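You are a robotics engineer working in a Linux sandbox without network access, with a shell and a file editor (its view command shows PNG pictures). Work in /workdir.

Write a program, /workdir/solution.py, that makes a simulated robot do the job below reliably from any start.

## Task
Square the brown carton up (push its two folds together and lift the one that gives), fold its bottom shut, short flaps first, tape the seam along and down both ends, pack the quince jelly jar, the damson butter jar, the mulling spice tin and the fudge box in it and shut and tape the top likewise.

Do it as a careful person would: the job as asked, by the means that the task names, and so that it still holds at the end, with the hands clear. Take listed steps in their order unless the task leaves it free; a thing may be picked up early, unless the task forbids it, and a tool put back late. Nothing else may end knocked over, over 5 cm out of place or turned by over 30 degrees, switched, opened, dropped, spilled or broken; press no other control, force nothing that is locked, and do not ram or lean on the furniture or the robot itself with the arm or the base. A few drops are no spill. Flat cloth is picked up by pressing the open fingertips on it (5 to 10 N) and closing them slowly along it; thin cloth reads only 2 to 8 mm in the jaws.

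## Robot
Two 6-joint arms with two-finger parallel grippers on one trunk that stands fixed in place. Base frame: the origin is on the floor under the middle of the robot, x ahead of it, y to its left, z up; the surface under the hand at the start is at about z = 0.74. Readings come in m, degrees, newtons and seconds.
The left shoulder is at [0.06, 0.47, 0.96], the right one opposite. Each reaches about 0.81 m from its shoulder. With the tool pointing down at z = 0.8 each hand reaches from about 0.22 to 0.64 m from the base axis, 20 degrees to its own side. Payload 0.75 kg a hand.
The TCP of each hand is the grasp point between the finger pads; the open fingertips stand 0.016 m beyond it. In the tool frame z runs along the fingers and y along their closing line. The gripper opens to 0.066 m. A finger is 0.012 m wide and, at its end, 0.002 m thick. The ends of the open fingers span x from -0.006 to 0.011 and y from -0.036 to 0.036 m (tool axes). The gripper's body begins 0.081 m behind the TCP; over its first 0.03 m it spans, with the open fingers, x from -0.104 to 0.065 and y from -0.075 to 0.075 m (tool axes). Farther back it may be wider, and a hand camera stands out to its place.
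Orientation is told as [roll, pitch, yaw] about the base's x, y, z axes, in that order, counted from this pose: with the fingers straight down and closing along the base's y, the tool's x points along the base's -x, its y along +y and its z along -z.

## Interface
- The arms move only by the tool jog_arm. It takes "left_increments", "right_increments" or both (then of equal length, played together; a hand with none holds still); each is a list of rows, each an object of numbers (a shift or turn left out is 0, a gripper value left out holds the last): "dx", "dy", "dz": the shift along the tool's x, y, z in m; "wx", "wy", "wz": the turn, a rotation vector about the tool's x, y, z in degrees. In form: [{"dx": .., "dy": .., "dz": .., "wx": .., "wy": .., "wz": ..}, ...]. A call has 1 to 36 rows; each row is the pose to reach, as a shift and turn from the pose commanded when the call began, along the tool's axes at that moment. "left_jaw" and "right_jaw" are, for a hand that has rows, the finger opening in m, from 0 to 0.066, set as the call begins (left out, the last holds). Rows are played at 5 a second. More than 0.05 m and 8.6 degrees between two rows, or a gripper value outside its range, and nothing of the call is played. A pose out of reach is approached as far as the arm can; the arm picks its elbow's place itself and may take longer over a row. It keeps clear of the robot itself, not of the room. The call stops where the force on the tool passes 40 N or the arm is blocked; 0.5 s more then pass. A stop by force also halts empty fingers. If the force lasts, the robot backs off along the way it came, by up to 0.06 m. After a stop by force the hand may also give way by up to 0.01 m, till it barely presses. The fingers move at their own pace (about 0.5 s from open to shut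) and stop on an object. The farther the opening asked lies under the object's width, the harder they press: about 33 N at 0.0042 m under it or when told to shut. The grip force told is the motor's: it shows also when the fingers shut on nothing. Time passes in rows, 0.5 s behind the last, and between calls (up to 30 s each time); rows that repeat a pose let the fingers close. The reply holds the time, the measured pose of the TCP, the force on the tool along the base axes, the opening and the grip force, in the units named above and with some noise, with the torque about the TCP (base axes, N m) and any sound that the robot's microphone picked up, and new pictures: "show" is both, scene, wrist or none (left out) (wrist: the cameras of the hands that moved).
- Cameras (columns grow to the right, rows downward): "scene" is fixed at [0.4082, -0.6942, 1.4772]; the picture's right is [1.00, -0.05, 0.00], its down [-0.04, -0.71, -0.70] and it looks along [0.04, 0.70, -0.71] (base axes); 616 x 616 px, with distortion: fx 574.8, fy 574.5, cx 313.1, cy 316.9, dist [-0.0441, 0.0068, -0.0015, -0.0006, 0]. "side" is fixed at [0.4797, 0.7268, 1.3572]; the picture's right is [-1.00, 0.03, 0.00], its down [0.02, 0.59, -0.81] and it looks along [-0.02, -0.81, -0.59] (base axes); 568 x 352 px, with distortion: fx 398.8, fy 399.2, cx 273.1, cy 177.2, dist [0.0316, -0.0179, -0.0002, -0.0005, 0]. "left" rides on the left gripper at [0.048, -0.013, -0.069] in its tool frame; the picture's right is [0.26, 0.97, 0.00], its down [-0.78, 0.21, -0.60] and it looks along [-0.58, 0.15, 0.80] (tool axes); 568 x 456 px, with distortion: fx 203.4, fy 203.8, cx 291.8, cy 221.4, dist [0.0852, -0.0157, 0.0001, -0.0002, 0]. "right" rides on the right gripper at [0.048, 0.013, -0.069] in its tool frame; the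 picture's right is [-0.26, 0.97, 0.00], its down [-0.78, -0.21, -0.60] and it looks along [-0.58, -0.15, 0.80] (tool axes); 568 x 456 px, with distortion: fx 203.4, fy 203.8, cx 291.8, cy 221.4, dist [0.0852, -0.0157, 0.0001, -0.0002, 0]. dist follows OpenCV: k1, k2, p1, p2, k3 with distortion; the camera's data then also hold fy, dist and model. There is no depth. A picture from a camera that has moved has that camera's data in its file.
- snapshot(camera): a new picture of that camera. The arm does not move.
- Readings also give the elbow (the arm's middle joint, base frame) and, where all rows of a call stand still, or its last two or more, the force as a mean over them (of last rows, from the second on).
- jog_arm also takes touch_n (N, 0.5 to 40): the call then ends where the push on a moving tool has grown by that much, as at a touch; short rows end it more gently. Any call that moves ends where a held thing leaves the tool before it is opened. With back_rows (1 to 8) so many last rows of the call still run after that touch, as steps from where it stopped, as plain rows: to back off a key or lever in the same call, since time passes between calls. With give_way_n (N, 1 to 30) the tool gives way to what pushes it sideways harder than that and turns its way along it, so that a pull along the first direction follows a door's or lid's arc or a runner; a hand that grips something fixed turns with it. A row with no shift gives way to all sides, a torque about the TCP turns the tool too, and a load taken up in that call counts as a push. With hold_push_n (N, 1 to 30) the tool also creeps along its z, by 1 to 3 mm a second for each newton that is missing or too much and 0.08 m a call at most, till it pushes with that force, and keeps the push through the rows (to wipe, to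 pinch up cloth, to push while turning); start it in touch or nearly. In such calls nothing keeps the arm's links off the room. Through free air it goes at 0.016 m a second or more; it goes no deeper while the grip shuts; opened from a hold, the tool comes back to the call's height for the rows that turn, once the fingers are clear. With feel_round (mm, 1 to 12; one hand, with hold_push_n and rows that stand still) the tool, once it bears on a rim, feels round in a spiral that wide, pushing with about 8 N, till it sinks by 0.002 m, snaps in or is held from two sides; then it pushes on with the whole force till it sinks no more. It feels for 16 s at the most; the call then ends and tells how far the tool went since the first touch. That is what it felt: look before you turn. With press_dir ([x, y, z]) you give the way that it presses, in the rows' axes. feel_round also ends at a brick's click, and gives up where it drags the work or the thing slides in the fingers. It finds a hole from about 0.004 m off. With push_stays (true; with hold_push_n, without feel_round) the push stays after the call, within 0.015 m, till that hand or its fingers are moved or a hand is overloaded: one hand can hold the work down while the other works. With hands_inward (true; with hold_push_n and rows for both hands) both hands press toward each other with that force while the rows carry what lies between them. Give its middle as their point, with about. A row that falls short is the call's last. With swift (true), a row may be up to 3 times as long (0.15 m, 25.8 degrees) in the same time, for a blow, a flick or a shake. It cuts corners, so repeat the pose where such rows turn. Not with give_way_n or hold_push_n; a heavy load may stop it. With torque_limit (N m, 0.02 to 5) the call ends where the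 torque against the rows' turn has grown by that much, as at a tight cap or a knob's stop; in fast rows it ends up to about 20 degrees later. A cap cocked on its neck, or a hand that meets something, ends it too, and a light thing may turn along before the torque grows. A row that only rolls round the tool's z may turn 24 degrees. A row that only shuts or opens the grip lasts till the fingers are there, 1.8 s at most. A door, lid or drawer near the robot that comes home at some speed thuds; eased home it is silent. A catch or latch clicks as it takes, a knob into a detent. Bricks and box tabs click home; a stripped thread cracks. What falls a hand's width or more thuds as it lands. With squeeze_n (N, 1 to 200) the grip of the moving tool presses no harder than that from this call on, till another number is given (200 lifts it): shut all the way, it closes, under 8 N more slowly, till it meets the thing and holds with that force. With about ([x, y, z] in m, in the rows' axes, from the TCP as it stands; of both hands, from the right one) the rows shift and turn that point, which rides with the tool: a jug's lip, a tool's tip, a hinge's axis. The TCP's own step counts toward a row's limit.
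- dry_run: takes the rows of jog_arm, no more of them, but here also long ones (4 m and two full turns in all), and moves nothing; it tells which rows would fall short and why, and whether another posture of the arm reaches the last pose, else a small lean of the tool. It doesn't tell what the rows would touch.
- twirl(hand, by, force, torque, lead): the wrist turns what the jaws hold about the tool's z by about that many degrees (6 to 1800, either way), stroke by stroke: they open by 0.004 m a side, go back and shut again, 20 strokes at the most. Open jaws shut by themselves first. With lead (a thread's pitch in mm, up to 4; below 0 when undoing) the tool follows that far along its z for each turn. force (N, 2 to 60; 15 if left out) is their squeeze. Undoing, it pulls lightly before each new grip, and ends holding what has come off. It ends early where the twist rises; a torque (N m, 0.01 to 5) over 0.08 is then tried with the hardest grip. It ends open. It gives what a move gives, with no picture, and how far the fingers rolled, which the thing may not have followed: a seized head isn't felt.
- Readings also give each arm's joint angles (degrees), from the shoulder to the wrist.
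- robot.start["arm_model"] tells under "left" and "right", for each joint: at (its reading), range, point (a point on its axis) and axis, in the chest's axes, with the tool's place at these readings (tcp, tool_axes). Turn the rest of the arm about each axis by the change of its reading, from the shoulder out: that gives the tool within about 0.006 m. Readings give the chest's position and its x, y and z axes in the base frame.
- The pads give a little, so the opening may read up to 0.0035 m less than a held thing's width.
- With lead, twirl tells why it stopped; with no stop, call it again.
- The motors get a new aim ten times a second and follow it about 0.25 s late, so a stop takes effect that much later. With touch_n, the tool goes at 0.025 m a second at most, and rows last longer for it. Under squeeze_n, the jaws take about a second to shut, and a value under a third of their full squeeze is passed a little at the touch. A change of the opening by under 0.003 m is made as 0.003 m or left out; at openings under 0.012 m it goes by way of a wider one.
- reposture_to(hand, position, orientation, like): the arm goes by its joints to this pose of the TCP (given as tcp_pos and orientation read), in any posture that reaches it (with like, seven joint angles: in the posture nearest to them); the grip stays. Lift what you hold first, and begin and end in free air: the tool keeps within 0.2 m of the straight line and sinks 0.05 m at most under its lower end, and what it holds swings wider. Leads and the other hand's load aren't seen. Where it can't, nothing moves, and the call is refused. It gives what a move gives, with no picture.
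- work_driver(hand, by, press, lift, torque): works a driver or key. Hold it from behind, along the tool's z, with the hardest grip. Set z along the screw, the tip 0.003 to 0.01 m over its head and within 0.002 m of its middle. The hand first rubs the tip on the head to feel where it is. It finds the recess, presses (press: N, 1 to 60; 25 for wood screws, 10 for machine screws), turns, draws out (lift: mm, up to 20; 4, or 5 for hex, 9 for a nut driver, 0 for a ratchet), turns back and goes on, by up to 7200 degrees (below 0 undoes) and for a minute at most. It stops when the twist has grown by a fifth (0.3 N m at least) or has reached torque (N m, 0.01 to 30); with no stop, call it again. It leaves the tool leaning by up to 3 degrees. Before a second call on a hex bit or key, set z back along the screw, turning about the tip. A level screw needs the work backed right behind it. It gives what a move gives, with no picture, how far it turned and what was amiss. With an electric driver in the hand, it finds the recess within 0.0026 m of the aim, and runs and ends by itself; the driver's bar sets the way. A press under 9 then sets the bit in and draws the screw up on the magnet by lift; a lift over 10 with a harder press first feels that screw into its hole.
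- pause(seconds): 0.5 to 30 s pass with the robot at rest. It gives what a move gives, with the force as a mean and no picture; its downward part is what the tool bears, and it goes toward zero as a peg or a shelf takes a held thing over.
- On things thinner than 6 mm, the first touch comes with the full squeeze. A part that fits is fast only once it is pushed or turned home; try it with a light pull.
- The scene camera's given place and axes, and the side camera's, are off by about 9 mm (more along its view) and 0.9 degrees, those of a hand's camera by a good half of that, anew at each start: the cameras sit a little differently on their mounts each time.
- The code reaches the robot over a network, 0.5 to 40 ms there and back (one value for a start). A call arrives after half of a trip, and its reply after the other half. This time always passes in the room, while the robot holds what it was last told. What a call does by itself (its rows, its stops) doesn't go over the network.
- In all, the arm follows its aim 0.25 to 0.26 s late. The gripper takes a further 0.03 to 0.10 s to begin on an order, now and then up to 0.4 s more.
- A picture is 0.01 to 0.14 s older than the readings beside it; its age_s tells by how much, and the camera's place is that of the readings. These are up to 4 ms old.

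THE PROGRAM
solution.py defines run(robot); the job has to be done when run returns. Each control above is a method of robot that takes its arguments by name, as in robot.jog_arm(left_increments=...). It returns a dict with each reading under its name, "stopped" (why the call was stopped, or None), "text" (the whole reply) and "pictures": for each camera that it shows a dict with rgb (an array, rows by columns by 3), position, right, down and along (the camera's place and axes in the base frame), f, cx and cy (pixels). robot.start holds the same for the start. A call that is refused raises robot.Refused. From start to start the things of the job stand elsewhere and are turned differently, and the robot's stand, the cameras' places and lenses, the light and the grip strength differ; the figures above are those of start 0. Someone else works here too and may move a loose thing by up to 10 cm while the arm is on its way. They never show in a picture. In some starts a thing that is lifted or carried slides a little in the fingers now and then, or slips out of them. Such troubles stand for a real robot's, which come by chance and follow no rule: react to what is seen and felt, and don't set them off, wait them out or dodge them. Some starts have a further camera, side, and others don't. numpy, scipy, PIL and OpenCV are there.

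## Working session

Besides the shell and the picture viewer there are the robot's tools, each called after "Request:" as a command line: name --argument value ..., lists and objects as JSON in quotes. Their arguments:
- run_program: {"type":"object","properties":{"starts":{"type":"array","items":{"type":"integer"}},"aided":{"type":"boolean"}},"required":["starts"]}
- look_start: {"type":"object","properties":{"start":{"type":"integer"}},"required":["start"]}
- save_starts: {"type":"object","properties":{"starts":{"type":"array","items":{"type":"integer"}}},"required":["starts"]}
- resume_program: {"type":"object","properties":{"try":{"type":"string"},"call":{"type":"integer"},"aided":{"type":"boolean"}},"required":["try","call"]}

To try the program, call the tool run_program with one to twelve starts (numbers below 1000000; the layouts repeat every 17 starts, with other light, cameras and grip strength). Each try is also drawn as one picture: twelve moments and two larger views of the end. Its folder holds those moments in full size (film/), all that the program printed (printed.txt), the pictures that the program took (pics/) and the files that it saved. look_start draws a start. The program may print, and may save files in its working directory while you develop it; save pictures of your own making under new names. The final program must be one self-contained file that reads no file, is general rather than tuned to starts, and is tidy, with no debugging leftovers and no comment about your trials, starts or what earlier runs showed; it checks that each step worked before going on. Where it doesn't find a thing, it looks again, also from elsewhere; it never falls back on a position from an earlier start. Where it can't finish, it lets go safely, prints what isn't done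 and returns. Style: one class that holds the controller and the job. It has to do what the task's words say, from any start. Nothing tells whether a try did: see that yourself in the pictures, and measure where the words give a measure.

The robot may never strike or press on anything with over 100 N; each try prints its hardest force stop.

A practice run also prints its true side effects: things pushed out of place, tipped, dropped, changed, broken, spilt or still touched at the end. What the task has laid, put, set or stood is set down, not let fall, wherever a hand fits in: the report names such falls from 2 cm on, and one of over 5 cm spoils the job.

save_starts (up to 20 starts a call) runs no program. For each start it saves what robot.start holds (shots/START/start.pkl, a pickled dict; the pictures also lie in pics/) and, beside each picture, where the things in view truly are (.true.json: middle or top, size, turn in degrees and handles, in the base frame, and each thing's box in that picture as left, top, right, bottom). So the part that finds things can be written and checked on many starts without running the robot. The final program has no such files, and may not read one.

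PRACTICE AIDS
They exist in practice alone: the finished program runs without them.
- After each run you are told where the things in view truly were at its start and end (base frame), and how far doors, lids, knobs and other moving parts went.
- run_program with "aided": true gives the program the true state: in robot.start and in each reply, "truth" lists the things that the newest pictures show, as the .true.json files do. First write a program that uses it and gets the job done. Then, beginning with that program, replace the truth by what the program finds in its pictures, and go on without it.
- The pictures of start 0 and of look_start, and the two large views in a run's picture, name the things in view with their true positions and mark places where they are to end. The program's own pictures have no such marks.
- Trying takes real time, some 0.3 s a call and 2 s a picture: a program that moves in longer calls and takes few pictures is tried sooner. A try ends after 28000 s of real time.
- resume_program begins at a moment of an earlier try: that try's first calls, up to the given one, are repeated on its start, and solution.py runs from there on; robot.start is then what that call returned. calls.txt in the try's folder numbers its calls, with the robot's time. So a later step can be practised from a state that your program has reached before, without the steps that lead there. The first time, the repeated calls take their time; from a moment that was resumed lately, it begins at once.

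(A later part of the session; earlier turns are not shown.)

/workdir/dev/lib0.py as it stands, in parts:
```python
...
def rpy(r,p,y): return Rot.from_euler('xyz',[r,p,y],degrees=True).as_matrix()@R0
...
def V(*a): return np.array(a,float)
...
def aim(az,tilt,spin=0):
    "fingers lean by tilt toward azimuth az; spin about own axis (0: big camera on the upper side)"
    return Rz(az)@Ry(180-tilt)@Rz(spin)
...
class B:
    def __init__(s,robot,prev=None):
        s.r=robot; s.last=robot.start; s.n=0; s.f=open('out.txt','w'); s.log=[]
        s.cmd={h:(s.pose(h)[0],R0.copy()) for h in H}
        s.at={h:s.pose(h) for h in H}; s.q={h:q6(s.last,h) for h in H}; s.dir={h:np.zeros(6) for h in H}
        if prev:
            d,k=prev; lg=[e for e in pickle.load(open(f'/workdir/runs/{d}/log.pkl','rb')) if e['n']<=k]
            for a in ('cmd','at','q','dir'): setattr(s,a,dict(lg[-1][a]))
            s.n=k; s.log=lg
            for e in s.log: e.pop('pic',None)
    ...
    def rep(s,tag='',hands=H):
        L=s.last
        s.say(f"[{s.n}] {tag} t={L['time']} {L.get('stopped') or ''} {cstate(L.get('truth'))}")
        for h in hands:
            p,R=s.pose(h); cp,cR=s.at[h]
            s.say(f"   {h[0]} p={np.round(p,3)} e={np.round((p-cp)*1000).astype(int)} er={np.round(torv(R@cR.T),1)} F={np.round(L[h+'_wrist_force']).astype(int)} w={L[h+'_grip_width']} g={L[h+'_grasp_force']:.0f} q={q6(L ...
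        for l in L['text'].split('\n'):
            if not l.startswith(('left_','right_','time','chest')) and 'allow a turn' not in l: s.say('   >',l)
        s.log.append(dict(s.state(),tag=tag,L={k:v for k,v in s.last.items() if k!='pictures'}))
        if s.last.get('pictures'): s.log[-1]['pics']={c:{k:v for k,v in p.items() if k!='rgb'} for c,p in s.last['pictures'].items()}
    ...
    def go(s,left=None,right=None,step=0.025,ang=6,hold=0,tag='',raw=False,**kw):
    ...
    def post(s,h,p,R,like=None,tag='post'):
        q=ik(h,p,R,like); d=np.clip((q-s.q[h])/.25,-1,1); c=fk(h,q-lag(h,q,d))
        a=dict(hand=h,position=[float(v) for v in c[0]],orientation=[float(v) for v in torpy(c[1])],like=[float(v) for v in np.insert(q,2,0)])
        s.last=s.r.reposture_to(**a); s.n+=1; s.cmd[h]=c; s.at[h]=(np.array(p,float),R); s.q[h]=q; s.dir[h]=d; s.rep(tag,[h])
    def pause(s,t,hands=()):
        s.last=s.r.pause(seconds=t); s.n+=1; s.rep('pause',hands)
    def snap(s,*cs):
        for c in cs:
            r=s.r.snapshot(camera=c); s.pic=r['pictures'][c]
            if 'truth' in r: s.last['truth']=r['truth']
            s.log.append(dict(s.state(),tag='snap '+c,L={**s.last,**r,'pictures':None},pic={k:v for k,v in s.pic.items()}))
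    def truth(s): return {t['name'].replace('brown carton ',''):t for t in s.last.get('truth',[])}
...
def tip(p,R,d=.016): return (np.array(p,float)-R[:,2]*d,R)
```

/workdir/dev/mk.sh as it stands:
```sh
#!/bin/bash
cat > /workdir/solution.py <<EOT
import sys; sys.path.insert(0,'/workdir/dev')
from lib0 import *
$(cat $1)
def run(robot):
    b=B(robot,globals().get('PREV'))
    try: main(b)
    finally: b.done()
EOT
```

Request:
run_program --starts '[0]' --aided true

```text
start 0: the program ran to its end; ended at 39 s after 25 calls; force stops 0; side effects: none; picture: runs/005_start0/film.png
truly, at the start (base frame, m): brown carton middle [0.47, -0.14, 0.742], turned -90.0 degrees; quince jelly jar middle [0.616, 0.315, 0.784], turned -86.0 degrees; brown carton inside top [0.425, -0.14, 0.818], turned -90.0 degrees; damson butter jar middle [0.614, 0.225, 0.784], turned -86.0 degrees; mulling spice tin middle [0.516, 0.318, 0.773], turned -100.0 degrees; fudge box middle [0.514, 0.228, 0.766], turned -89.0 degrees; brown carton left bottom flap middle [0.385, -0.105, 0.748], turned to 0.0 degrees (shut 90.0, open 0.0); brown carton front bottom flap middle [0.381, -0.14, 0.742], turned to 0.0 degrees (shut 90.0, open 0.0); brown carton left wall middle [0.47, -0.105, 0.748], turned to 2.0 degrees (shut 90.0, open 0.0); brown carton back bottom flap middle [0.381, -0.29, 0.751], turned to 0.0 degrees (shut 90.0, open 0.0); brown carton left top flap middle [0.555, -0.105, 0.748], turned to 0.0 degrees (shut 90.0, open 0.0); brown carton front top flap middle [0.559, -0.14, 0.742], turned to 0.0 degrees (shut 90.0, open 0.0); brown carton back wall middle [0.47, -0.29, 0.751], turned to 178.0 degrees (shut 90.0, open 0.0); brown carton right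 bottom flap middle [0.385, -0.325, 0.744], turned to -0.0 degrees (shut 90.0, open 0.0); brown carton right wall middle [0.47, -0.325, 0.744], turned to 2.0 degrees (shut 90.0, open 0.0); brown carton back top flap middle [0.559, -0.29, 0.751], turned to 0.0 degrees (shut 90.0, open 0.0)
truly, at the end (base frame, m): brown carton middle [0.471, -0.147, 0.742], turned -91.0 degrees; quince jelly jar middle [0.616, 0.315, 0.784], turned -86.0 degrees; brown carton inside top [0.427, -0.147, 0.819], turned -91.0 degrees; damson butter jar middle [0.614, 0.225, 0.784], turned -86.0 degrees; mulling spice tin middle [0.516, 0.318, 0.773], turned -100.0 degrees; fudge box middle [0.514, 0.228, 0.766], turned -89.0 degrees; brown carton left wall middle [0.472, -0.099, 0.787], turned to 33.4 degrees (shut 90.0, open 0.0); brown carton left bottom flap middle [0.387, -0.098, 0.787], turned to 0.0 degrees (shut 90.0, open 0.0); brown carton left top flap middle [0.557, -0.1, 0.787], turned to 0.0 degrees (shut 90.0, open 0.0); brown carton front bottom flap middle [0.383, -0.146, 0.742], turned to -0.0 degrees (shut 90.0, open 0.0); brown carton front top flap middle [0.56, -0.149, 0.742], turned to -0.0 degrees (shut 90.0, open 0.0); brown carton back wall middle [0.47, -0.273, 0.828], turned to 146.6 degrees (shut 90.0, open 0.0); brown carton back top flap middle [0.559, -0.274, 0.828], turned to 0.0 degrees (shut 90.0, open 0.0); brown carton back bottom flap middle [0.381, -0.271, 0.828], turned to 0.0 degrees (shut 90.0, open 0.0); brown carton right wall middle [0.469, -0.321, 0.783], turned to 33.4 degrees (shut 90.0, open 0.0); brown carton right top flap middle [0.554, -0.322, 0.783], turned to -0.0 degrees (shut 90.0, open 0.0)
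truly, parts that move: brown carton left bottom flap turns from 90 (shut) to 0 (open) degrees: 0 at the start, 0 to 0 on the way, 0 at the end; brown carton front bottom flap turns from 90 (shut) to 0 (open) degrees: 0 at the start, 0 to 0 on the way, -0 at the end; brown carton left wall turns from 90 (shut) to 0 (open) degrees: 2 at the start, 2 to 84.1 on the way, 33.4 at the end; brown carton back bottom flap turns from 90 (shut) to 0 (open) degrees: 0 at the start, 0 to 0 on the way, 0 at the end; brown carton left top flap turns from 90 (shut) to 0 (open) degrees: 0 at the start, 0 to 0 on the way, 0 at the end; brown carton front top flap turns from 90 (shut) to 0 (open) degrees: 0 at the start, 0 to 0 on the way, -0 at the end; brown carton back wall turns from 90 (shut) to 0 (open) degrees: 178 at the start, 95.9 to 178 on the way, 146.6 at the end; brown carton right bottom flap turns from 90 (shut) to 0 (open) degrees: -0 at the start, -0 to -0 on the way, -0 at the end
```

```bash
cd /workdir; d=$(ls -td runs/*|head -1); cat $d/out.txt; cat $d/calls.txt | head -12; python3 dev/mont.py n=4
```

```text
[1] post t=2.3  C[0.47, -0.14, 0.742] yaw -90.0 tilt 0 bb=0 bw=178 fb=0 ft=0 lb=0 lt=0 lw=2 rb=-0 
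   l p=[0.47  0.01  0.864] e=[-1  0  1] er=[0.1 0.1 0. ] F=[-17  13   1] w=0.0661 g=0 q=[ 40  45  65  34  51 -67]
[2] post t=5.1  C[0.47, -0.14, 0.742] yaw -90.0 tilt 0 bb=0 bt=0 bw=178 lb=0 lt=0 lw=2 rb=-0 rt=-0 rw=2 G[0.543, -0.572, 0.769] yaw -13.0 tilt 0 
   r p=[ 0.471 -0.438  0.864] e=[ 1 -1 -1] er=[-0.3  0.2 -0.1] F=[14 -2 -4] w=0.0661 g=0 q=[  -7   22  103   28   62 -112]
[3]  t=6.5  C[0.47, -0.14, 0.742] yaw -90.0 tilt 0 bt=0 bw=178 fb=0 ft=0 lb=0 lt=0 lw=2 rb=-0 rt=-0 rw=2 
   l p=[ 0.47  -0.002  0.784] e=[ 0 -1  1] er=[0.1 0.1 0.1] F=[-14  14   5] w=0.0499 g=0 q=[ 41  54  63  38  45 -72]
   r p=[ 0.47  -0.429  0.786] e=[ 0 -2  2] er=[-0.2 -0.5  0.2] F=[ 3 -2  5] w=0.0499 g=0 q=[  -6   31  106   33   50 -119]
[4]  t=7.6  C[0.47, -0.14, 0.742] yaw -90.0 tilt 0 bb=0 bt=0 bw=178 fb=0 lb=0 lt=0 lw=2 rb=-0 rt=-0 rw=2 
   l p=[ 0.471 -0.002  0.769] e=[ 1 -1  1] er=[-0.1 -0.2 -0.1] F=[-14  12   6] w=0.0499 g=0 q=[ 41  56  63  39  43 -74]
   r p=[ 0.469 -0.428  0.769] e=[-1 -1  0] er=[-0.2 -0.2  0.2] F=[-2  0  6] w=0.0499 g=0 q=[  -6   33  106   34   49 -120]
[5]  t=8.8  C[0.47, -0.14, 0.742] yaw -90.0 tilt 0 bb=0 bt=0 bw=178 fb=0 lb=0 lt=0 lw=2 rb=-0 rt=-0 rw=2 
   l p=[ 0.471 -0.002  0.763] e=[ 1 -1  2] er=[-0.  -0.2 -0.1] F=[-13  12   5] w=0.0499 g=0 q=[ 41  57  63  39  43 -74]
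   r p=[ 0.468 -0.427  0.763] e=[-2  0  0] er=[-0.1 -0.1  0.2] F=[-4 -1  6] w=0.0499 g=0 q=[  -6   34  106   34   48 -121]
[6]  t=9.9  C[0.47, -0.14, 0.742] yaw -90.0 tilt 0 bb=0 bt=0 bw=178 fb=0 lb=0 lt=0 lw=2 rb=-0 rt=-0 rw=2 
   l p=[ 0.472 -0.003  0.762] e=[ 2 -2  7] er=[-0.3 -0.5 -0.2] F=[-13  13   9] w=0.0502 g=0 q=[ 41  57  63  40  42 -75]
   r p=[ 0.468 -0.427  0.757] e=[-2  0  1] er=[-0.1 -0.2  0.2] F=[-4  0  5] w=0.0499 g=0 q=[  -6   35  106   35   47 -122]
[7]  t=11.9  C[0.47, -0.14, 0.742] yaw -90.0 tilt 0 bb=0 bt=0 bw=178 ft=0 lb=0 lt=0 lw=2 rb=-0 rt=-0 rw=2 
   l p=[ 0.477 -0.018  0.762] e=[7 3 7] er=[-0.4 -0.7  0.4] F=[-16  18   9] w=0.0499 g=0 q=[ 42  60  57  37  44 -71]
   r p=[ 0.47  -0.41   0.758] e=[-1 -3  1] er=[-0.1  0.1 -0.1] F=[-2 -3  3] w=0.0499 g=0 q=[  -3   35  106   35   47 -120]
[8]  t=13.5  C[0.47, -0.139, 0.742] yaw -90.0 tilt 0 bb=0 bt=0 bw=178 ft=0 lb=0 lt=0 lw=2 rb=-0 rt=-0 rw=2 
   l p=[ 0.478 -0.018  0.762] e=[8 3 7] er=[-0.3 -0.7  0.3] F=[-13  18   9] w=0.0499 g=0 q=[ 42  60  57  37  44 -71]
   r p=[ 0.472 -0.409  0.757] e=[  2 -12   1] er=[-0.6 -0.4 -0.2] F=[  0 -11   3] w=0.0493 g=0 q=[  -3   35  106   35   46 -119]
[9] 5 t=14.4  C[0.47, -0.139, 0.744] yaw -90.0 tilt 1 bb=0 bt=0 bw=178 ft=0 lb=0 lt=0 lw=2 rb=-0 rt=-0 rw=2 
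   l p=[ 0.478 -0.018  0.762] e=[8 3 7] er=[-0.3 -0.7  0.3] F=[-12  17  10] w=0.0502 g=1 q=[ 42  60  57  37  44 -71]
   r p=[ 0.472 -0.408  0.768] e=[  2 -13  -2] er=[-1.  -0.5  0.1] F=[ 11 -11  -8] w=0.0499 g=0 q=[  -3   33  106   34   47 -118]
[10] 10 t=15.6  C[0.47, -0.139, 0.747] yaw -90.0 tilt 3 bb=0 bt=0 bw=178 ft=0 lb=0 lt=0 lw=2 rb=-0 rt=-0 rw=2 
   l p=[ 0.478 -0.018  0.762] e=[8 3 7] er=[-0.3 -0.7  0.2] F=[-12  16  10] w=0.0502 g=1 q=[ 42  60  57  37  44 -71]
   r p=[ 0.471 -0.407  0.779] e=[  1 -14  -3] er=[-1.1 -0.6  0.2] F=[ 10 -12  -8] w=0.0499 g=0 q=[  -2   32  106   33   48 -116]
[11] 20 t=17.1  C[0.471, -0.138, 0.754] yaw -90.0 tilt 6 bb=0 bt=0 bw=178 ft=0 lb=0 lt=0 lw=2 rb=-0 rt=-0 rw=2 
   l p=[ 0.478 -0.017  0.762] e=[8 4 7] er=[-0.2 -0.7  0.2] F=[-10  16  11] w=0.0505 g=1 q=[ 42  60  57  37  44 -71]
   r p=[ 0.47  -0.405  0.802] e=[  0 -18  -3] er=[-1.3 -0.2  0. ] F=[  1 -12  -7] w=0.0499 g=0 q=[  -2   28  106   31   51 -113]
[12] 40 t=19.5  C[0.471, -0.139, 0.742] yaw -90.0 tilt 0 bb=0 bt=0 bw=142 ft=0 lb=0 lt=0 lw=38 rb=-0 rt=-0 rw=38 
   l p=[ 0.478 -0.016  0.762] e=[8 4 7] er=[-0.1 -0.7  0.2] F=[-8 16 11] w=0.0505 g=2 q=[ 42  60  57  37  44 -71]
   r p=[ 0.474 -0.376  0.848] e=[  4 -14   1] er=[-1.2 -1.   0.1] F=[ -2 -10  -3] w=0.0499 g=0 q=[   2   23  104   30   55 -106]
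[13] 60 t=21.8  C[0.471, -0.14, 0.742] yaw -90.0 tilt 0 bb=0 bt=0 bw=121 ft=0 lb=0 lt=0 lw=60 rb=-0 rt=-0 rw=60 
   l p=[ 0.48  -0.015  0.762] e=[10  5  7] er=[-0.1 -0.7  0.3] F=[-5 14 10] w=0.0499 g=0 q=[ 42  60  57  37  44 -71]
   r p=[ 0.475 -0.335  0.884] e=[ 5 -9  7] er=[-0.6 -1.5 -0.4] F=[-2 -9  2] w=0.0499 g=0 q=[  7  20 102  29  57 -98]
[14] 80 t=24.2  C[0.471, -0.141, 0.742] yaw -91.0 tilt 0 bb=0 bt=0 bw=99 ft=0 lb=0 lt=0 lw=81 rb=-0 rt=-0 rw=81 
   l p=[ 0.48  -0.015  0.762] e=[10  5  7] er=[-0.2 -0.6  0.6] F=[-5 11 10] w=0.0499 g=0 q=[ 42  60  56  37  44 -71]
   r p=[ 0.474 -0.284  0.904] e=[ 4 -3 11] er=[ 0.2 -1.6 -0.2] F=[-11  -6   5] w=0.0499 g=0 q=[ 14  19  98  29  58 -91]
[15] 90 t=25.7  C[0.474, -0.141, 0.742] yaw -90.0 tilt 0 bb=0 bt=0 bw=96 ft=0 lb=0 lt=0 lw=84 rb=-0 rt=-0 rw=84 
   l p=[ 0.482 -0.014  0.762] e=[12  6  7] er=[-0.5 -0.7  0.8] F=[-5 16  9] w=0.0499 g=0 q=[ 41  60  56  38  44 -71]
   r p=[ 0.478 -0.275  0.906] e=[  8 -18  10] er=[-0.8 -1.6 -0.4] F=[-19 -21  15] w=0.051 g=4 q=[ 15  20  96  27  58 -88]
[16] pause t=28.4  C[0.474, -0.14, 0.742] yaw -90.0 tilt 0 bb=0 bt=0 bw=96 ft=0 lb=0 lt=0 lw=84 rb=-0 rt=-0 rw=84 
[17]  t=31.3  C[0.471, -0.147, 0.742] yaw -91.0 tilt 0 bb=0 bt=0 bw=147 fb=-0 ft=-0 lb=0 lt=0 lw=33 rt=-0 rw=33 
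   r p=[ 0.47  -0.347  0.962] e=[ 0  0 -2] er=[0.1 0.3 0.1] F=[ 1  1 -8] w=0.0499 g=0 q=[  5  14  95  26  71 -93]
[18] pause t=33.8  C[0.471, -0.147, 0.742] yaw -91.0 tilt 0 bb=0 bt=0 bw=147 fb=-0 ft=-0 lb=0 lt=0 lw=33 rt=-0 rw=33 
[19] pause t=39.3  C[0.471, -0.147, 0.742] yaw -91.0 tilt 0 bb=0 bt=0 bw=147 fb=-0 ft=-0 lb=0 lt=0 lw=33 rt=-0 rw=33 
188.95574760437012
1 2.3 s reposture_to
2 5.1 s reposture_to
3 6.5 s jog_arm
4 7.6 s jog_arm
5 8.8 s jog_arm
6 9.9 s jog_arm
7 9.9 s snapshot
8 10.0 s snapshot
9 11.9 s jog_arm
10 13.5 s jog_arm
11 14.4 s jog_arm
12 15.6 s jog_arm
11
```

View /tmp/m.png

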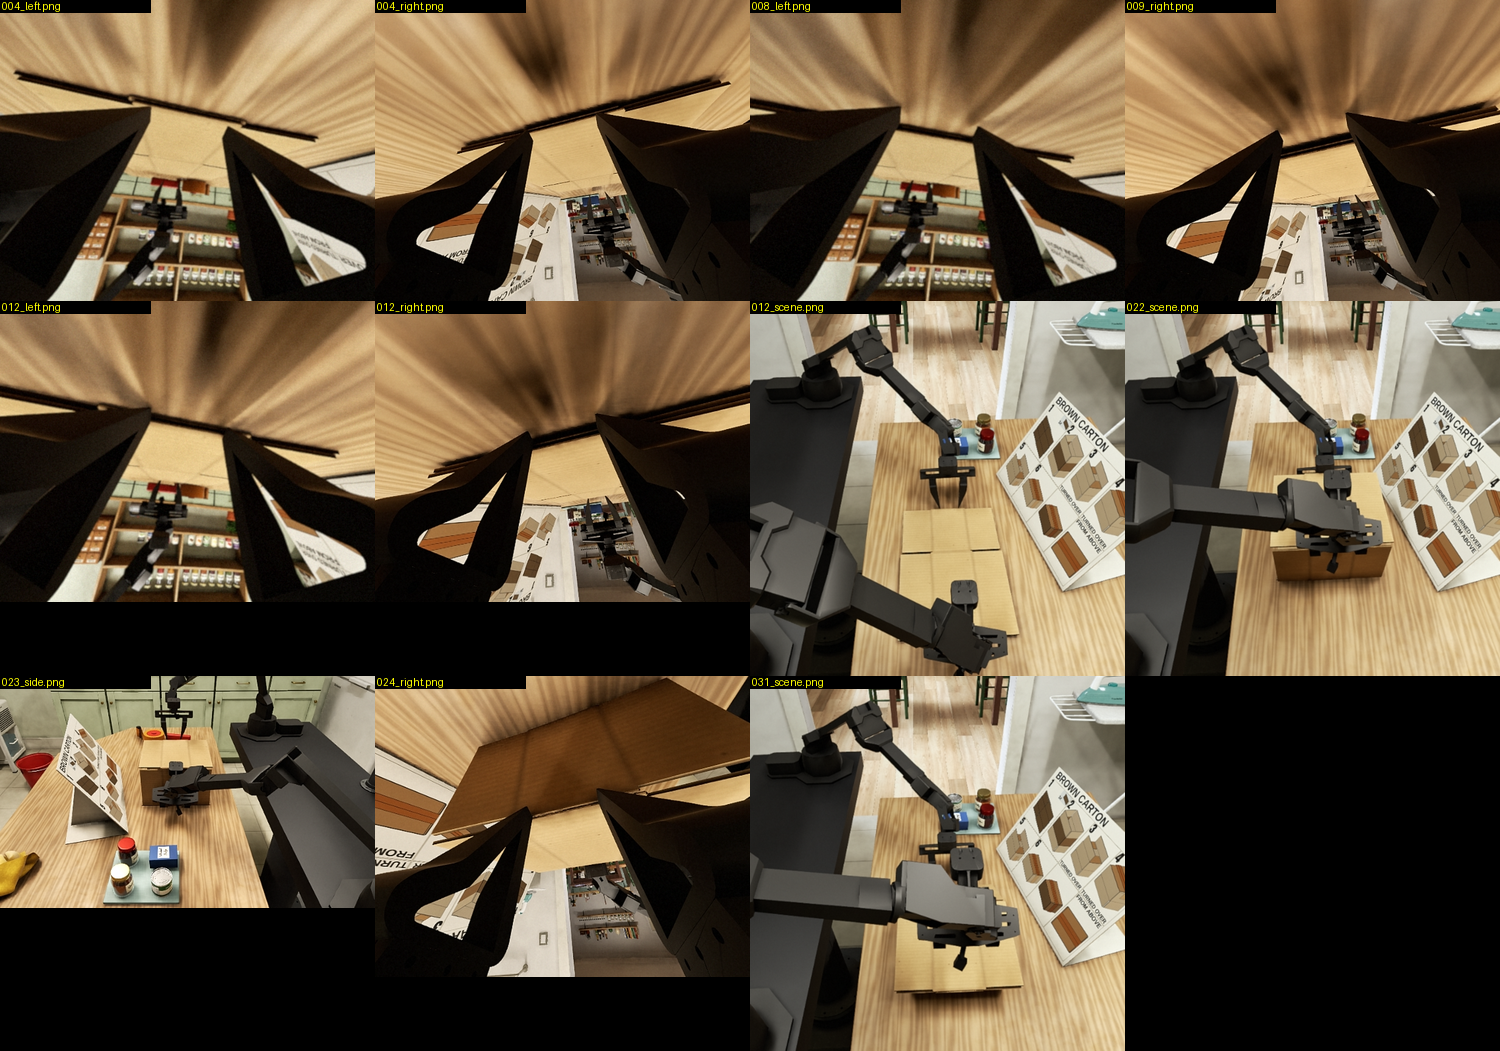

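```bash
cd /workdir/dev; python3 - <<'EOF'
s=open('lib0.py').read()
s=s.replace("""t={L['time']} {L.get('stopped')""","""t={L['time']} W={time.time()-s.t0:.0f} {L.get('stopped')""")
s=s.replace("s.r=robot; s.last","s.t0=time.time(); s.r=robot; s.last")
s=s.replace("s.pic=r['pictures'][c]\n","s.pic=r['pictures'][c]; s.n+=1\n")
s=s.replace("d,k=prev; lg","d,k=prev[:2]; lg").replace("s.n=k; s.log=lg","s.n=prev[-1]; s.log=lg")
open('lib0.py','w').write(s)
EOF
cat > e5.py <<'EOF'
PREV=('005_start0',14,16)
def main(b):
    cx,cy=.471,-.141
    RR=aim(90,25)
    b.go(left=tip((cx,cy+.22,.80),aim(-90,35)))
    b.snap('side')
    def arc(a,dy=.0,dz=0): return tip((cx,cy-.11-.15*np.cos(np.radians(a))+dy,.743+.15*np.sin(np.radians(a))+dz),RR)
    b.go(right=[tip((cx,cy-.16,.92),RR),tip((cx,cy-.16,.92),RR)])
    b.pause(1)
    a=b.truth()['right wall']['now']
    for top in (100,125,145):
        a=b.truth()['right wall']['now']; cy=b.truth()['brown carton']['centre'][1]
        b.go(right=[arc(a,.03,.03),arc(a,.03,-.005)],step=.015)
        b.go(right=[arc(x,.03,-.012) for x in np.arange(a,top+1,5)],step=.015,tag=str(top))
        b.go(right=[(b.at['right'][0]+V(0,-.03,.05),RR),tip((cx,cy-.1,.93),RR)],step=.015)
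        b.snap('side')
EOF
./mk.sh e5.py
```

```text
(no output)
```

Request:
resume_program --try "005_start0" --call 16 --aided true

```text
start 0: the program ran to its end; ended at 59 s after 16 calls; force stops 0; side effects: none; picture: runs/006_start0/film.png
truly, at the start (base frame, m): brown carton middle [0.47, -0.14, 0.742], turned -90.0 degrees; quince jelly jar middle [0.616, 0.315, 0.784], turned -86.0 degrees; brown carton inside top [0.425, -0.14, 0.818], turned -90.0 degrees; damson butter jar middle [0.614, 0.225, 0.784], turned -86.0 degrees; mulling spice tin middle [0.516, 0.318, 0.773], turned -100.0 degrees; fudge box middle [0.514, 0.228, 0.766], turned -89.0 degrees; brown carton left bottom flap middle [0.385, -0.105, 0.748], turned to 0.0 degrees (shut 90.0, open 0.0); brown carton front bottom flap middle [0.381, -0.14, 0.742], turned to 0.0 degrees (shut 90.0, open 0.0); brown carton left wall middle [0.47, -0.105, 0.748], turned to 2.0 degrees (shut 90.0, open 0.0); brown carton back bottom flap middle [0.381, -0.29, 0.751], turned to 0.0 degrees (shut 90.0, open 0.0); brown carton left top flap middle [0.555, -0.105, 0.748], turned to 0.0 degrees (shut 90.0, open 0.0); brown carton front top flap middle [0.559, -0.14, 0.742], turned to 0.0 degrees (shut 90.0, open 0.0); brown carton back wall middle [0.47, -0.29, 0.751], turned to 178.0 degrees (shut 90.0, open 0.0); brown carton right bottom flap middle [0.385, -0.325, 0.744], turned to -0.0 degrees (shut 90.0, open 0.0); brown carton right wall middle [0.47, -0.325, 0.744], turned to 2.0 degrees (shut 90.0, open 0.0); brown carton back top flap middle [0.559, -0.29, 0.751], turned to 0.0 degrees (shut 90.0, open 0.0)
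truly, at the end (base frame, m): brown carton middle [0.469, -0.058, 0.742], turned -91.0 degrees; quince jelly jar middle [0.616, 0.315, 0.784], turned -86.0 degrees; brown carton inside top [0.424, -0.058, 0.818], turned -91.0 degrees; damson butter jar middle [0.614, 0.225, 0.784], turned -86.0 degrees; mulling spice tin middle [0.516, 0.318, 0.773], turned -100.0 degrees; fudge box middle [0.514, 0.228, 0.766], turned -89.0 degrees; brown carton left wall middle [0.469, -0.02, 0.765], turned to 14.9 degrees (shut 90.0, open 0.0); brown carton left top flap middle [0.554, -0.021, 0.765], turned to 0.0 degrees (shut 90.0, open 0.0); brown carton left bottom flap middle [0.384, -0.019, 0.765], turned to 0.0 degrees (shut 90.0, open 0.0); brown carton back wall middle [0.467, -0.203, 0.784], turned to 165.1 degrees (shut 90.0, open 0.0); brown carton back top flap middle [0.556, -0.204, 0.784], turned to 0.0 degrees (shut 90.0, open 0.0); brown carton front top flap middle [0.558, -0.059, 0.742], turned to 0.0 degrees (shut 90.0, open 0.0); brown carton front bottom flap middle [0.38, -0.057, 0.742], turned to 0.0 degrees (shut 90.0, open 0.0); brown carton back bottom flap middle [0.379, -0.202, 0.784], turned to 0.0 degrees (shut 90.0, open 0.0); brown carton right wall middle [0.467, -0.241, 0.761], turned to 14.9 degrees (shut 90.0, open 0.0); brown carton right top flap middle [0.552, -0.242, 0.761], turned to -0.0 degrees (shut 90.0, open 0.0)
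truly, parts that move: brown carton left bottom flap turns from 90 (shut) to 0 (open) degrees: 0 at the start, 0 to 0 on the way, 0 at the end; brown carton front bottom flap turns from 90 (shut) to 0 (open) degrees: 0 at the start, 0 to 0 on the way, 0 at the end; brown carton left wall turns from 90 (shut) to 0 (open) degrees: 2 at the start, 2 to 81.4 on the way, 14.9 at the end; brown carton back bottom flap turns from 90 (shut) to 0 (open) degrees: 0 at the start, 0 to 0 on the way, 0 at the end; brown carton left top flap turns from 90 (shut) to 0 (open) degrees: 0 at the start, 0 to 0 on the way, 0 at the end; brown carton front top flap turns from 90 (shut) to 0 (open) degrees: 0 at the start, 0 to 0 on the way, 0 at the end; brown carton back wall turns from 90 (shut) to 0 (open) degrees: 178 at the start, 98.6 to 178 on the way, 165.1 at the end; brown carton right bottom flap turns from 90 (shut) to 0 (open) degrees: -0 at the start, -0 to -0 on the way, -0 at the end
```

```bash
cd /workdir; d=$(ls -td runs/*|head -1); cat $d/out.txt; python3 dev/mont.py n=4
```

```text
[17]  t=25.7 W=8  C[0.471, -0.141, 0.742] yaw -91.0 tilt 0 bb=0 bt=0 bw=99 lb=0 lt=0 lw=81 rb=-0 rt=-0 rw=81 
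   l p=[0.474 0.088 0.811] e=[ 4  0 -2] er=[ 0.1  0.1 -0.1] F=[ 15 -10  -7] w=0.0499 g=0 q=[ 33  42  82  44  44 -86]
[19]  t=26.9 W=14  C[0.469, -0.062, 0.742] yaw -91.0 tilt 0 bb=0 bt=0 bw=151 fb=0 ft=0 lb=0 lt=0 lw=29 rt=-0 rw=29 
   r p=[ 0.47  -0.307  0.931] e=[-1  1 -4] er=[-0.3  0.2  0.1] F=[ 0  1 -8] w=0.0499 g=0 q=[ 11  17  97  27  65 -90]
[20] pause t=28.4 W=18  C[0.469, -0.062, 0.742] yaw -91.0 tilt 0 bb=0 bt=0 bw=151 fb=0 ft=0 lb=0 lt=0 lw=29 rt=-0 rw=29 
[21]  t=30.8 W=26  C[0.469, -0.061, 0.742] yaw -90.0 tilt 0 bb=0 bt=0 bw=156 ft=0 lb=0 lt=0 lw=24 rb=-0 rt=-0 rw=24 
   r p=[ 0.472 -0.278  0.825] e=[1 2 0] er=[-0.1 -0.2  0.3] F=[3 1 5] w=0.0499 g=0 q=[ 15  28 101  33  49 -97]
[22] 100 t=34.3 W=37  C[0.469, -0.06, 0.742] yaw -90.0 tilt 0 bb=0 bt=0 bw=158 fb=0 ft=0 lb=0 lt=0 lw=22 rt=-0 rw=22 
   r p=[ 0.472 -0.126  0.894] e=[ 1 -1  1] er=[-0.2  0.  -0.1] F=[-13  -8  -1] w=0.0499 g=0 q=[ 32  32  80  25  58 -69]
[23]  t=35.9 W=41  C[0.469, -0.06, 0.742] yaw -90.0 tilt 0 bb=0 bt=0 bw=158 fb=0 ft=0 lb=0 lt=0 lw=22 rt=-0 rw=22 
   r p=[ 0.471 -0.17   0.941] e=[ 0 -1 -4] er=[-0.2 -0.   0.1] F=[14  8 -1] w=0.0499 g=0 q=[ 28  24  82  24  63 -72]
[25]  t=39.2 W=53  C[0.469, -0.059, 0.742] yaw -90.0 tilt 0 bb=0 bt=0 bw=162 ft=0 lb=0 lt=0 lw=18 rb=-0 rt=-0 rw=18 
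   r p=[ 0.473 -0.286  0.81 ] e=[ 2 -1  1] er=[-0.1 -0.4  0. ] F=[3 0 4] w=0.0499 g=0 q=[  14   30  102   34   47 -100]
[26] 125 t=44.0 W=68  C[0.469, -0.059, 0.742] yaw -90.0 tilt 0 bb=0 bt=0 bw=164 fb=0 ft=0 lb=0 lt=0 lw=16 rw=16 
   r p=[ 0.471 -0.068  0.873] e=[ 0 -1  1] er=[-0.2 -0.1  0.2] F=[-14 -11   1] w=0.0499 g=0 q=[ 38  40  70  23  57 -63]
[27]  t=46.4 W=77  C[0.469, -0.059, 0.742] yaw -90.0 tilt 0 bb=0 bt=0 bw=164 fb=0 ft=0 lb=0 lt=0 lw=16 rt=-0 rw=16 
   r p=[ 0.469 -0.167  0.94 ] e=[-2  0 -4] er=[-0.1 -0.   0.2] F=[12  8 -3] w=0.0499 g=0 q=[ 28  24  83  25  63 -71]
[29]  t=50.0 W=87  C[0.469, -0.059, 0.749] yaw -90.0 tilt 4 bb=0 bt=0 bw=165 ft=0 lb=0 lt=0 lw=15 rb=-0 rt=-0 rw=15 
   r p=[ 0.472 -0.29   0.796] e=[1 0 2] er=[-0.2 -0.4 -0.1] F=[ 2 -1  6] w=0.0499 g=0 q=[  13   31  103   35   45 -102]
[30] 145 t=56.0 W=105  C[0.469, -0.058, 0.742] yaw -91.0 tilt 0 bb=0 bt=0 bw=165 fb=0 ft=0 lb=0 lt=0 lw=15 rw=15 
   r p=[ 0.473 -0.022  0.832] e=[2 0 2] er=[-0.2 -0.1 -0.1] F=[-13 -13   2] w=0.0499 g=0 q=[ 42  49  60  22  56 -58]
[31]  t=59.1 W=114  C[0.469, -0.058, 0.742] yaw -91.0 tilt 0 bb=0 bt=0 bw=165 fb=0 ft=0 lb=0 lt=0 lw=15 rt=-0 rw=15 
   r p=[ 0.471 -0.164  0.941] e=[ 0  1 -4] er=[-0.2  0.1  0.2] F=[14  8 -2] w=0.0499 g=0 q=[ 28  25  82  24  64 -71]
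4
```

```bash
cd /workdir/dev; cat > e6.py <<'EOF'
def main(b):
    cx,cy,_=b.truth()['brown carton']['centre']
    RL=aim(-90,48); RR=rpy(50,0,0)
    low=lambda y,z: tip(V(cx,y,z)+RR[:,1]*.033,RR)
    yl=cy+.11; yr=cy-.26
    b.post('left',*tip((cx,yl+.02,.85),RL))
    b.post('right',*low(yr-.02,.83))
    b.go(left=tip((cx,yl+.015,.748),RL),right=low(yr-.02,.742),left_jaw=.05,right_jaw=.066,hold=1)
    b.go(left=tip((cx,yl+.002,.746),RL),right=low(yr+.012,.740),step=.008)
    def arc(a,r): return low(cy-.11-r*np.cos(np.radians(a)),.743+r*np.sin(np.radians(a)))
    b.go(right=[arc(a,.136) for a in range(5,41,5)],left=b.at['left'])
    b.go(right=[arc(a,np.interp(a,[40,90],[.136,.112])) for a in range(45,91,5)],left=b.at['left'])
    b.go(right=arc(90,.10),step=.006)
    b.go(right=arc(90,.092),step=.006)
    b.snap('scene','right')
    b.go(left=tip((cx-.03,yl+.07,.83),RL),left_jaw=0)
    def flap(a,r):
        T=b.truth(); c=V(*T['left bottom flap']['pivot']); c[2]=.83
        R=aim(np.interp(a,[0,90,150],[-75,-35,-10]),85,90)
        return tip(c+r*V(-np.cos(np.radians(a)),-np.sin(np.radians(a)),0)+.006*V(-np.sin(np.radians(a)),np.cos(np.radians(a)),0),R)
    b.go(left=(flap(0,.05)[0]+V(0,.03,.03),flap(0,.05)[1]))
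    for top in (60,90,130):
        a=b.truth()['left bottom flap']['now']
        b.go(left=[flap(x,np.interp(x,[60,130],[.05,.03])) for x in np.r_[np.arange(a-10,top,10),top]],tag=str(top),hold=1)
        b.go(left=[flap(x,.05) for x in np.arange(top-10,0,-10)],hold=1)
    b.snap('scene','left')
EOF
./mk.sh e6.py
```

```text
(no output)
```

Request:
run_program --starts '[0]' --aided true

```text
start 0: the program crashed; ended at 16 s after 11 calls; force stops 0; side effects: gift carton right is still touched; picture: runs/007_start0/film.png
truly, at the start (base frame, m): brown carton middle [0.47, -0.14, 0.742], turned -90.0 degrees; quince jelly jar middle [0.616, 0.315, 0.784], turned -86.0 degrees; brown carton inside top [0.425, -0.14, 0.818], turned -90.0 degrees; damson butter jar middle [0.614, 0.225, 0.784], turned -86.0 degrees; mulling spice tin middle [0.516, 0.318, 0.773], turned -100.0 degrees; fudge box middle [0.514, 0.228, 0.766], turned -89.0 degrees; brown carton left bottom flap middle [0.385, -0.105, 0.748], turned to 0.0 degrees (shut 90.0, open 0.0); brown carton front bottom flap middle [0.381, -0.14, 0.742], turned to 0.0 degrees (shut 90.0, open 0.0); brown carton left wall middle [0.47, -0.105, 0.748], turned to 2.0 degrees (shut 90.0, open 0.0); brown carton back bottom flap middle [0.381, -0.29, 0.751], turned to 0.0 degrees (shut 90.0, open 0.0); brown carton left top flap middle [0.555, -0.105, 0.748], turned to 0.0 degrees (shut 90.0, open 0.0); brown carton front top flap middle [0.559, -0.14, 0.742], turned to 0.0 degrees (shut 90.0, open 0.0); brown carton back wall middle [0.47, -0.29, 0.751], turned to 178.0 degrees (shut 90.0, open 0.0); brown carton right bottom flap middle [0.385, -0.325, 0.744], turned to -0.0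 degrees (shut 90.0, open 0.0); brown carton right wall middle [0.47, -0.325, 0.744], turned to 2.0 degrees (shut 90.0, open 0.0); brown carton back top flap middle [0.559, -0.29, 0.751], turned to 0.0 degrees (shut 90.0, open 0.0)
truly, at the end (base frame, m): brown carton middle [0.483, -0.085, 0.784], turned -92.0 degrees; quince jelly jar middle [0.616, 0.315, 0.784], turned -86.0 degrees; brown carton inside top [0.439, -0.054, 0.855], turned -92.0 degrees; damson butter jar middle [0.614, 0.225, 0.784], turned -86.0 degrees; mulling spice tin middle [0.516, 0.318, 0.773], turned -100.0 degrees; fudge box middle [0.514, 0.228, 0.766], turned -89.0 degrees; brown carton back wall middle [0.478, -0.22, 0.849], turned to 178.0 degrees (shut 90.0, open 0.0); brown carton right top flap middle [0.562, -0.257, 0.857], turned to -0.0 degrees (shut 90.0, open 0.0); brown carton back bottom flap middle [0.389, -0.217, 0.849], turned to 0.0 degrees (shut 90.0, open 0.0); brown carton back top flap middle [0.567, -0.223, 0.849], turned to 0.0 degrees (shut 90.0, open 0.0); brown carton left bottom flap middle [0.399, -0.047, 0.776], turned to 0.0 degrees (shut 90.0, open 0.0); brown carton left wall middle [0.484, -0.05, 0.776], turned to 2.0 degrees (shut 90.0, open 0.0); brown carton front bottom flap middle [0.394, -0.082, 0.784], turned to -0.0 degrees (shut 90.0, open 0.0); brown carton left top flap middle [0.569, -0.053, 0.776], turned to 0.0 degrees (shut 90.0, open 0.0); brown carton front top flap middle [0.571, -0.088, 0.784], turned to -0.0 degrees (shut 90.0, open 0.0); preserves board middle [0.565, 0.272, 0.744], turned -92.0 degrees
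truly, parts that move: brown carton left bottom flap turns from 90 (shut) to 0 (open) degrees: 0 at the start, 0 to 0 on the way, 0 at the end; brown carton front bottom flap turns from 90 (shut) to 0 (open) degrees: 0 at the start, 0 to 0 on the way, -0 at the end; brown carton left wall turns from 90 (shut) to 0 (open) degrees: 2 at the start, 2 to 2.1 on the way, 2 at the end; brown carton back bottom flap turns from 90 (shut) to 0 (open) degrees: 0 at the start, 0 to 0 on the way, 0 at the end; brown carton left top flap turns from 90 (shut) to 0 (open) degrees: 0 at the start, 0 to 0 on the way, 0 at the end; brown carton front top flap turns from 90 (shut) to 0 (open) degrees: 0 at the start, 0 to 0 on the way, -0 at the end; brown carton back wall turns from 90 (shut) to 0 (open) degrees: 178 at the start, 178 to 178 on the way, 178 at the end; brown carton right bottom flap turns from 90 (shut) to 0 (open) degrees: -0 at the start, -0 to -0 on the way, -0 at the end
Traceback (most recent call last):
  File "solution.py", line 31, in run
    try: main(b)
         ~~~~^^^
  File "solution.py", line 23, in main
    b.go(left=(flap(0,.05)[0]+V(0,.03,.03),flap(0,.05)[1]))
    ~~~~^^^^^^^^^^^^^^^^^^^^^^^^^^^^^^^^^^^^^^^^^^^^^^^^^^^
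  File "/workdir/dev/lib0.py", line 105, in go
    if margin(q2)<0: raise RuntimeError(f'{h} out of reach {p} {torpy(R)} {q2}')
                     ^^^^^^^^^^^^^^^^^^^^^^^^^^^^^^^^^^^^^^^^^^^^^^^^^^^^^^^^^^^
RuntimeError: left out of reach [0.415  0.0307 0.8498] [  52.2003  -38.8419 -138.463 ] [ 41.2865  34.0378 106.0709 118.3001  33.043  175.5294]
```

```bash
cd /workdir; d=$(ls -td runs/*|head -1); cat $d/out.txt; python3 dev/mont.py n=4
```

```text
[1] post t=2.5 W=8  C[0.47, -0.14, 0.742] yaw -90.0 tilt 0 bb=0 bt=0 bw=178 fb=0 ft=0 lb=0 lt=0 lw=2 
   l p=[0.47  0.002 0.863] e=[0 0 2] er=[-0.  -0.2 -0.1] F=[-12   9   3] w=0.0661 g=0 q=[ 38  44  73  56  44 -88]
[2] post t=4.6 W=14  C[0.47, -0.14, 0.742] yaw -90.0 tilt 0 bb=0 bt=0 bw=178 fb=0 lb=0 lt=0 lw=2 rb=-0 rt=-0 rw=2 
   r p=[ 0.47  -0.412  0.866] e=[ 0 -1  0] er=[-0.5 -0.   0.1] F=[ 2 -1  5] w=0.0661 g=0 q=[-13  29 103  51  72 -40]
[3]  t=6.3 W=19  C[0.47, -0.14, 0.742] yaw -90.0 tilt 0 bb=0 bt=0 bw=178 fb=0 lb=0 lt=0 lw=2 rb=-0 rt=-0 rw=2 
   l p=[ 0.472 -0.004  0.762] e=[2 0 3] er=[-0.2 -0.2 -0.1] F=[-13  12   9] w=0.0499 g=0 q=[  38   57   70   66   40 -101]
   r p=[ 0.47  -0.413  0.778] e=[ 0 -2  1] er=[-0.4 -0.2 -0.1] F=[-10   1   6] w=0.0661 g=0 q=[-13  41 102  55  65 -50]
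[4]  t=7.8 W=26  C[0.47, -0.136, 0.742] yaw -90.0 tilt 0 bb=0 bt=0 bw=178 ft=0 lb=0 lt=0 lw=2 rb=-0 rt=-0 rw=2 
   l p=[ 0.475 -0.014  0.762] e=[5 3 5] er=[-0.3 -0.5  0.3] F=[-12  14   9] w=0.0499 g=0 q=[ 39  58  67  65  39 -98]
   r p=[ 0.47  -0.383  0.775] e=[ 0 -4 -1] er=[-0.4  0.4 -0.5] F=[ 9 -6 -4] w=0.0658 g=0 q=[ -9  41 104  58  63 -49]
[5]  t=10.0 W=37  C[0.471, -0.133, 0.772] yaw -90.0 tilt 16 bb=0 bt=0 bw=178 ft=0 lb=0 lt=0 lw=2 rb=-0 rt=-0 rw=2 
   l p=[ 0.475 -0.014  0.762] e=[5 2 6] er=[-0.3 -0.5  0.3] F=[-11  14   9] w=0.0499 g=0 q=[ 39  58  67  65  39 -98]
   r p=[ 0.469 -0.347  0.863] e=[-1 -2 -3] er=[-0.4 -0.   0.3] F=[13 -2 -7] w=0.0661 g=0 q=[ -4  28 106  56  66 -38]
[6]  t=12.5 W=50  C[0.477, -0.122, 0.791] yaw -89.0 tilt 27 bb=0 bt=0 bw=178 ft=0 lb=0 lt=0 lw=2 rb=-0 rt=-0 rw=2 
   l p=[ 0.48  -0.01   0.762] e=[10  6  5] er=[-0.2 -0.4  1. ] F=[-8 17 13] w=0.0499 g=0 q=[ 38  58  67  64  39 -98]
   r p=[ 0.484 -0.272  0.892] e=[ 15 -31   2] er=[-1.  -1.8 -2.8] F=[ -8 -28  10] w=0.0661 g=0 q=[  7  25 103  60  59 -28]
[7]  t=13.7 W=57  C[0.479, -0.121, 0.789] yaw -88.0 tilt 26 bb=0 bt=0 bw=178 ft=0 lb=0 lt=0 lw=2 rb=-0 rt=-0 rw=2 
   r p=[ 0.486 -0.274  0.886] e=[ 16 -33   7] er=[-1.4 -2.2 -2.8] F=[  0 -29  17] w=0.0661 g=0 q=[  6  26 103  60  58 -29]
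[8]  t=14.6 W=62  C[0.48, -0.121, 0.786] yaw -88.0 tilt 24 bb=0 bt=0 bw=178 ft=0 lb=0 lt=0 lw=2 rb=-0 rt=-0 rw=2 
   r p=[ 0.488 -0.277  0.878] e=[ 18 -36   7] er=[-1.3 -2.5 -2.9] F=[  4 -30  17] w=0.0661 g=0 q=[  6  26 104  61  58 -31]
[11]  t=16.2 W=72  C[0.483, -0.085, 0.784] yaw -92.0 tilt 22 bb=0 bt=0 bw=178 fb=-0 ft=-0 lb=0 lt=0 lw=2 rt=-0 
   l p=[0.441 0.05  0.838] e=[ 1 -2 -3] er=[ 0.1 -0.3 -0.1] F=[ 13 -10  -6] w=0.0 g=26 q=[  36   38   90   67   41 -104]
2
```

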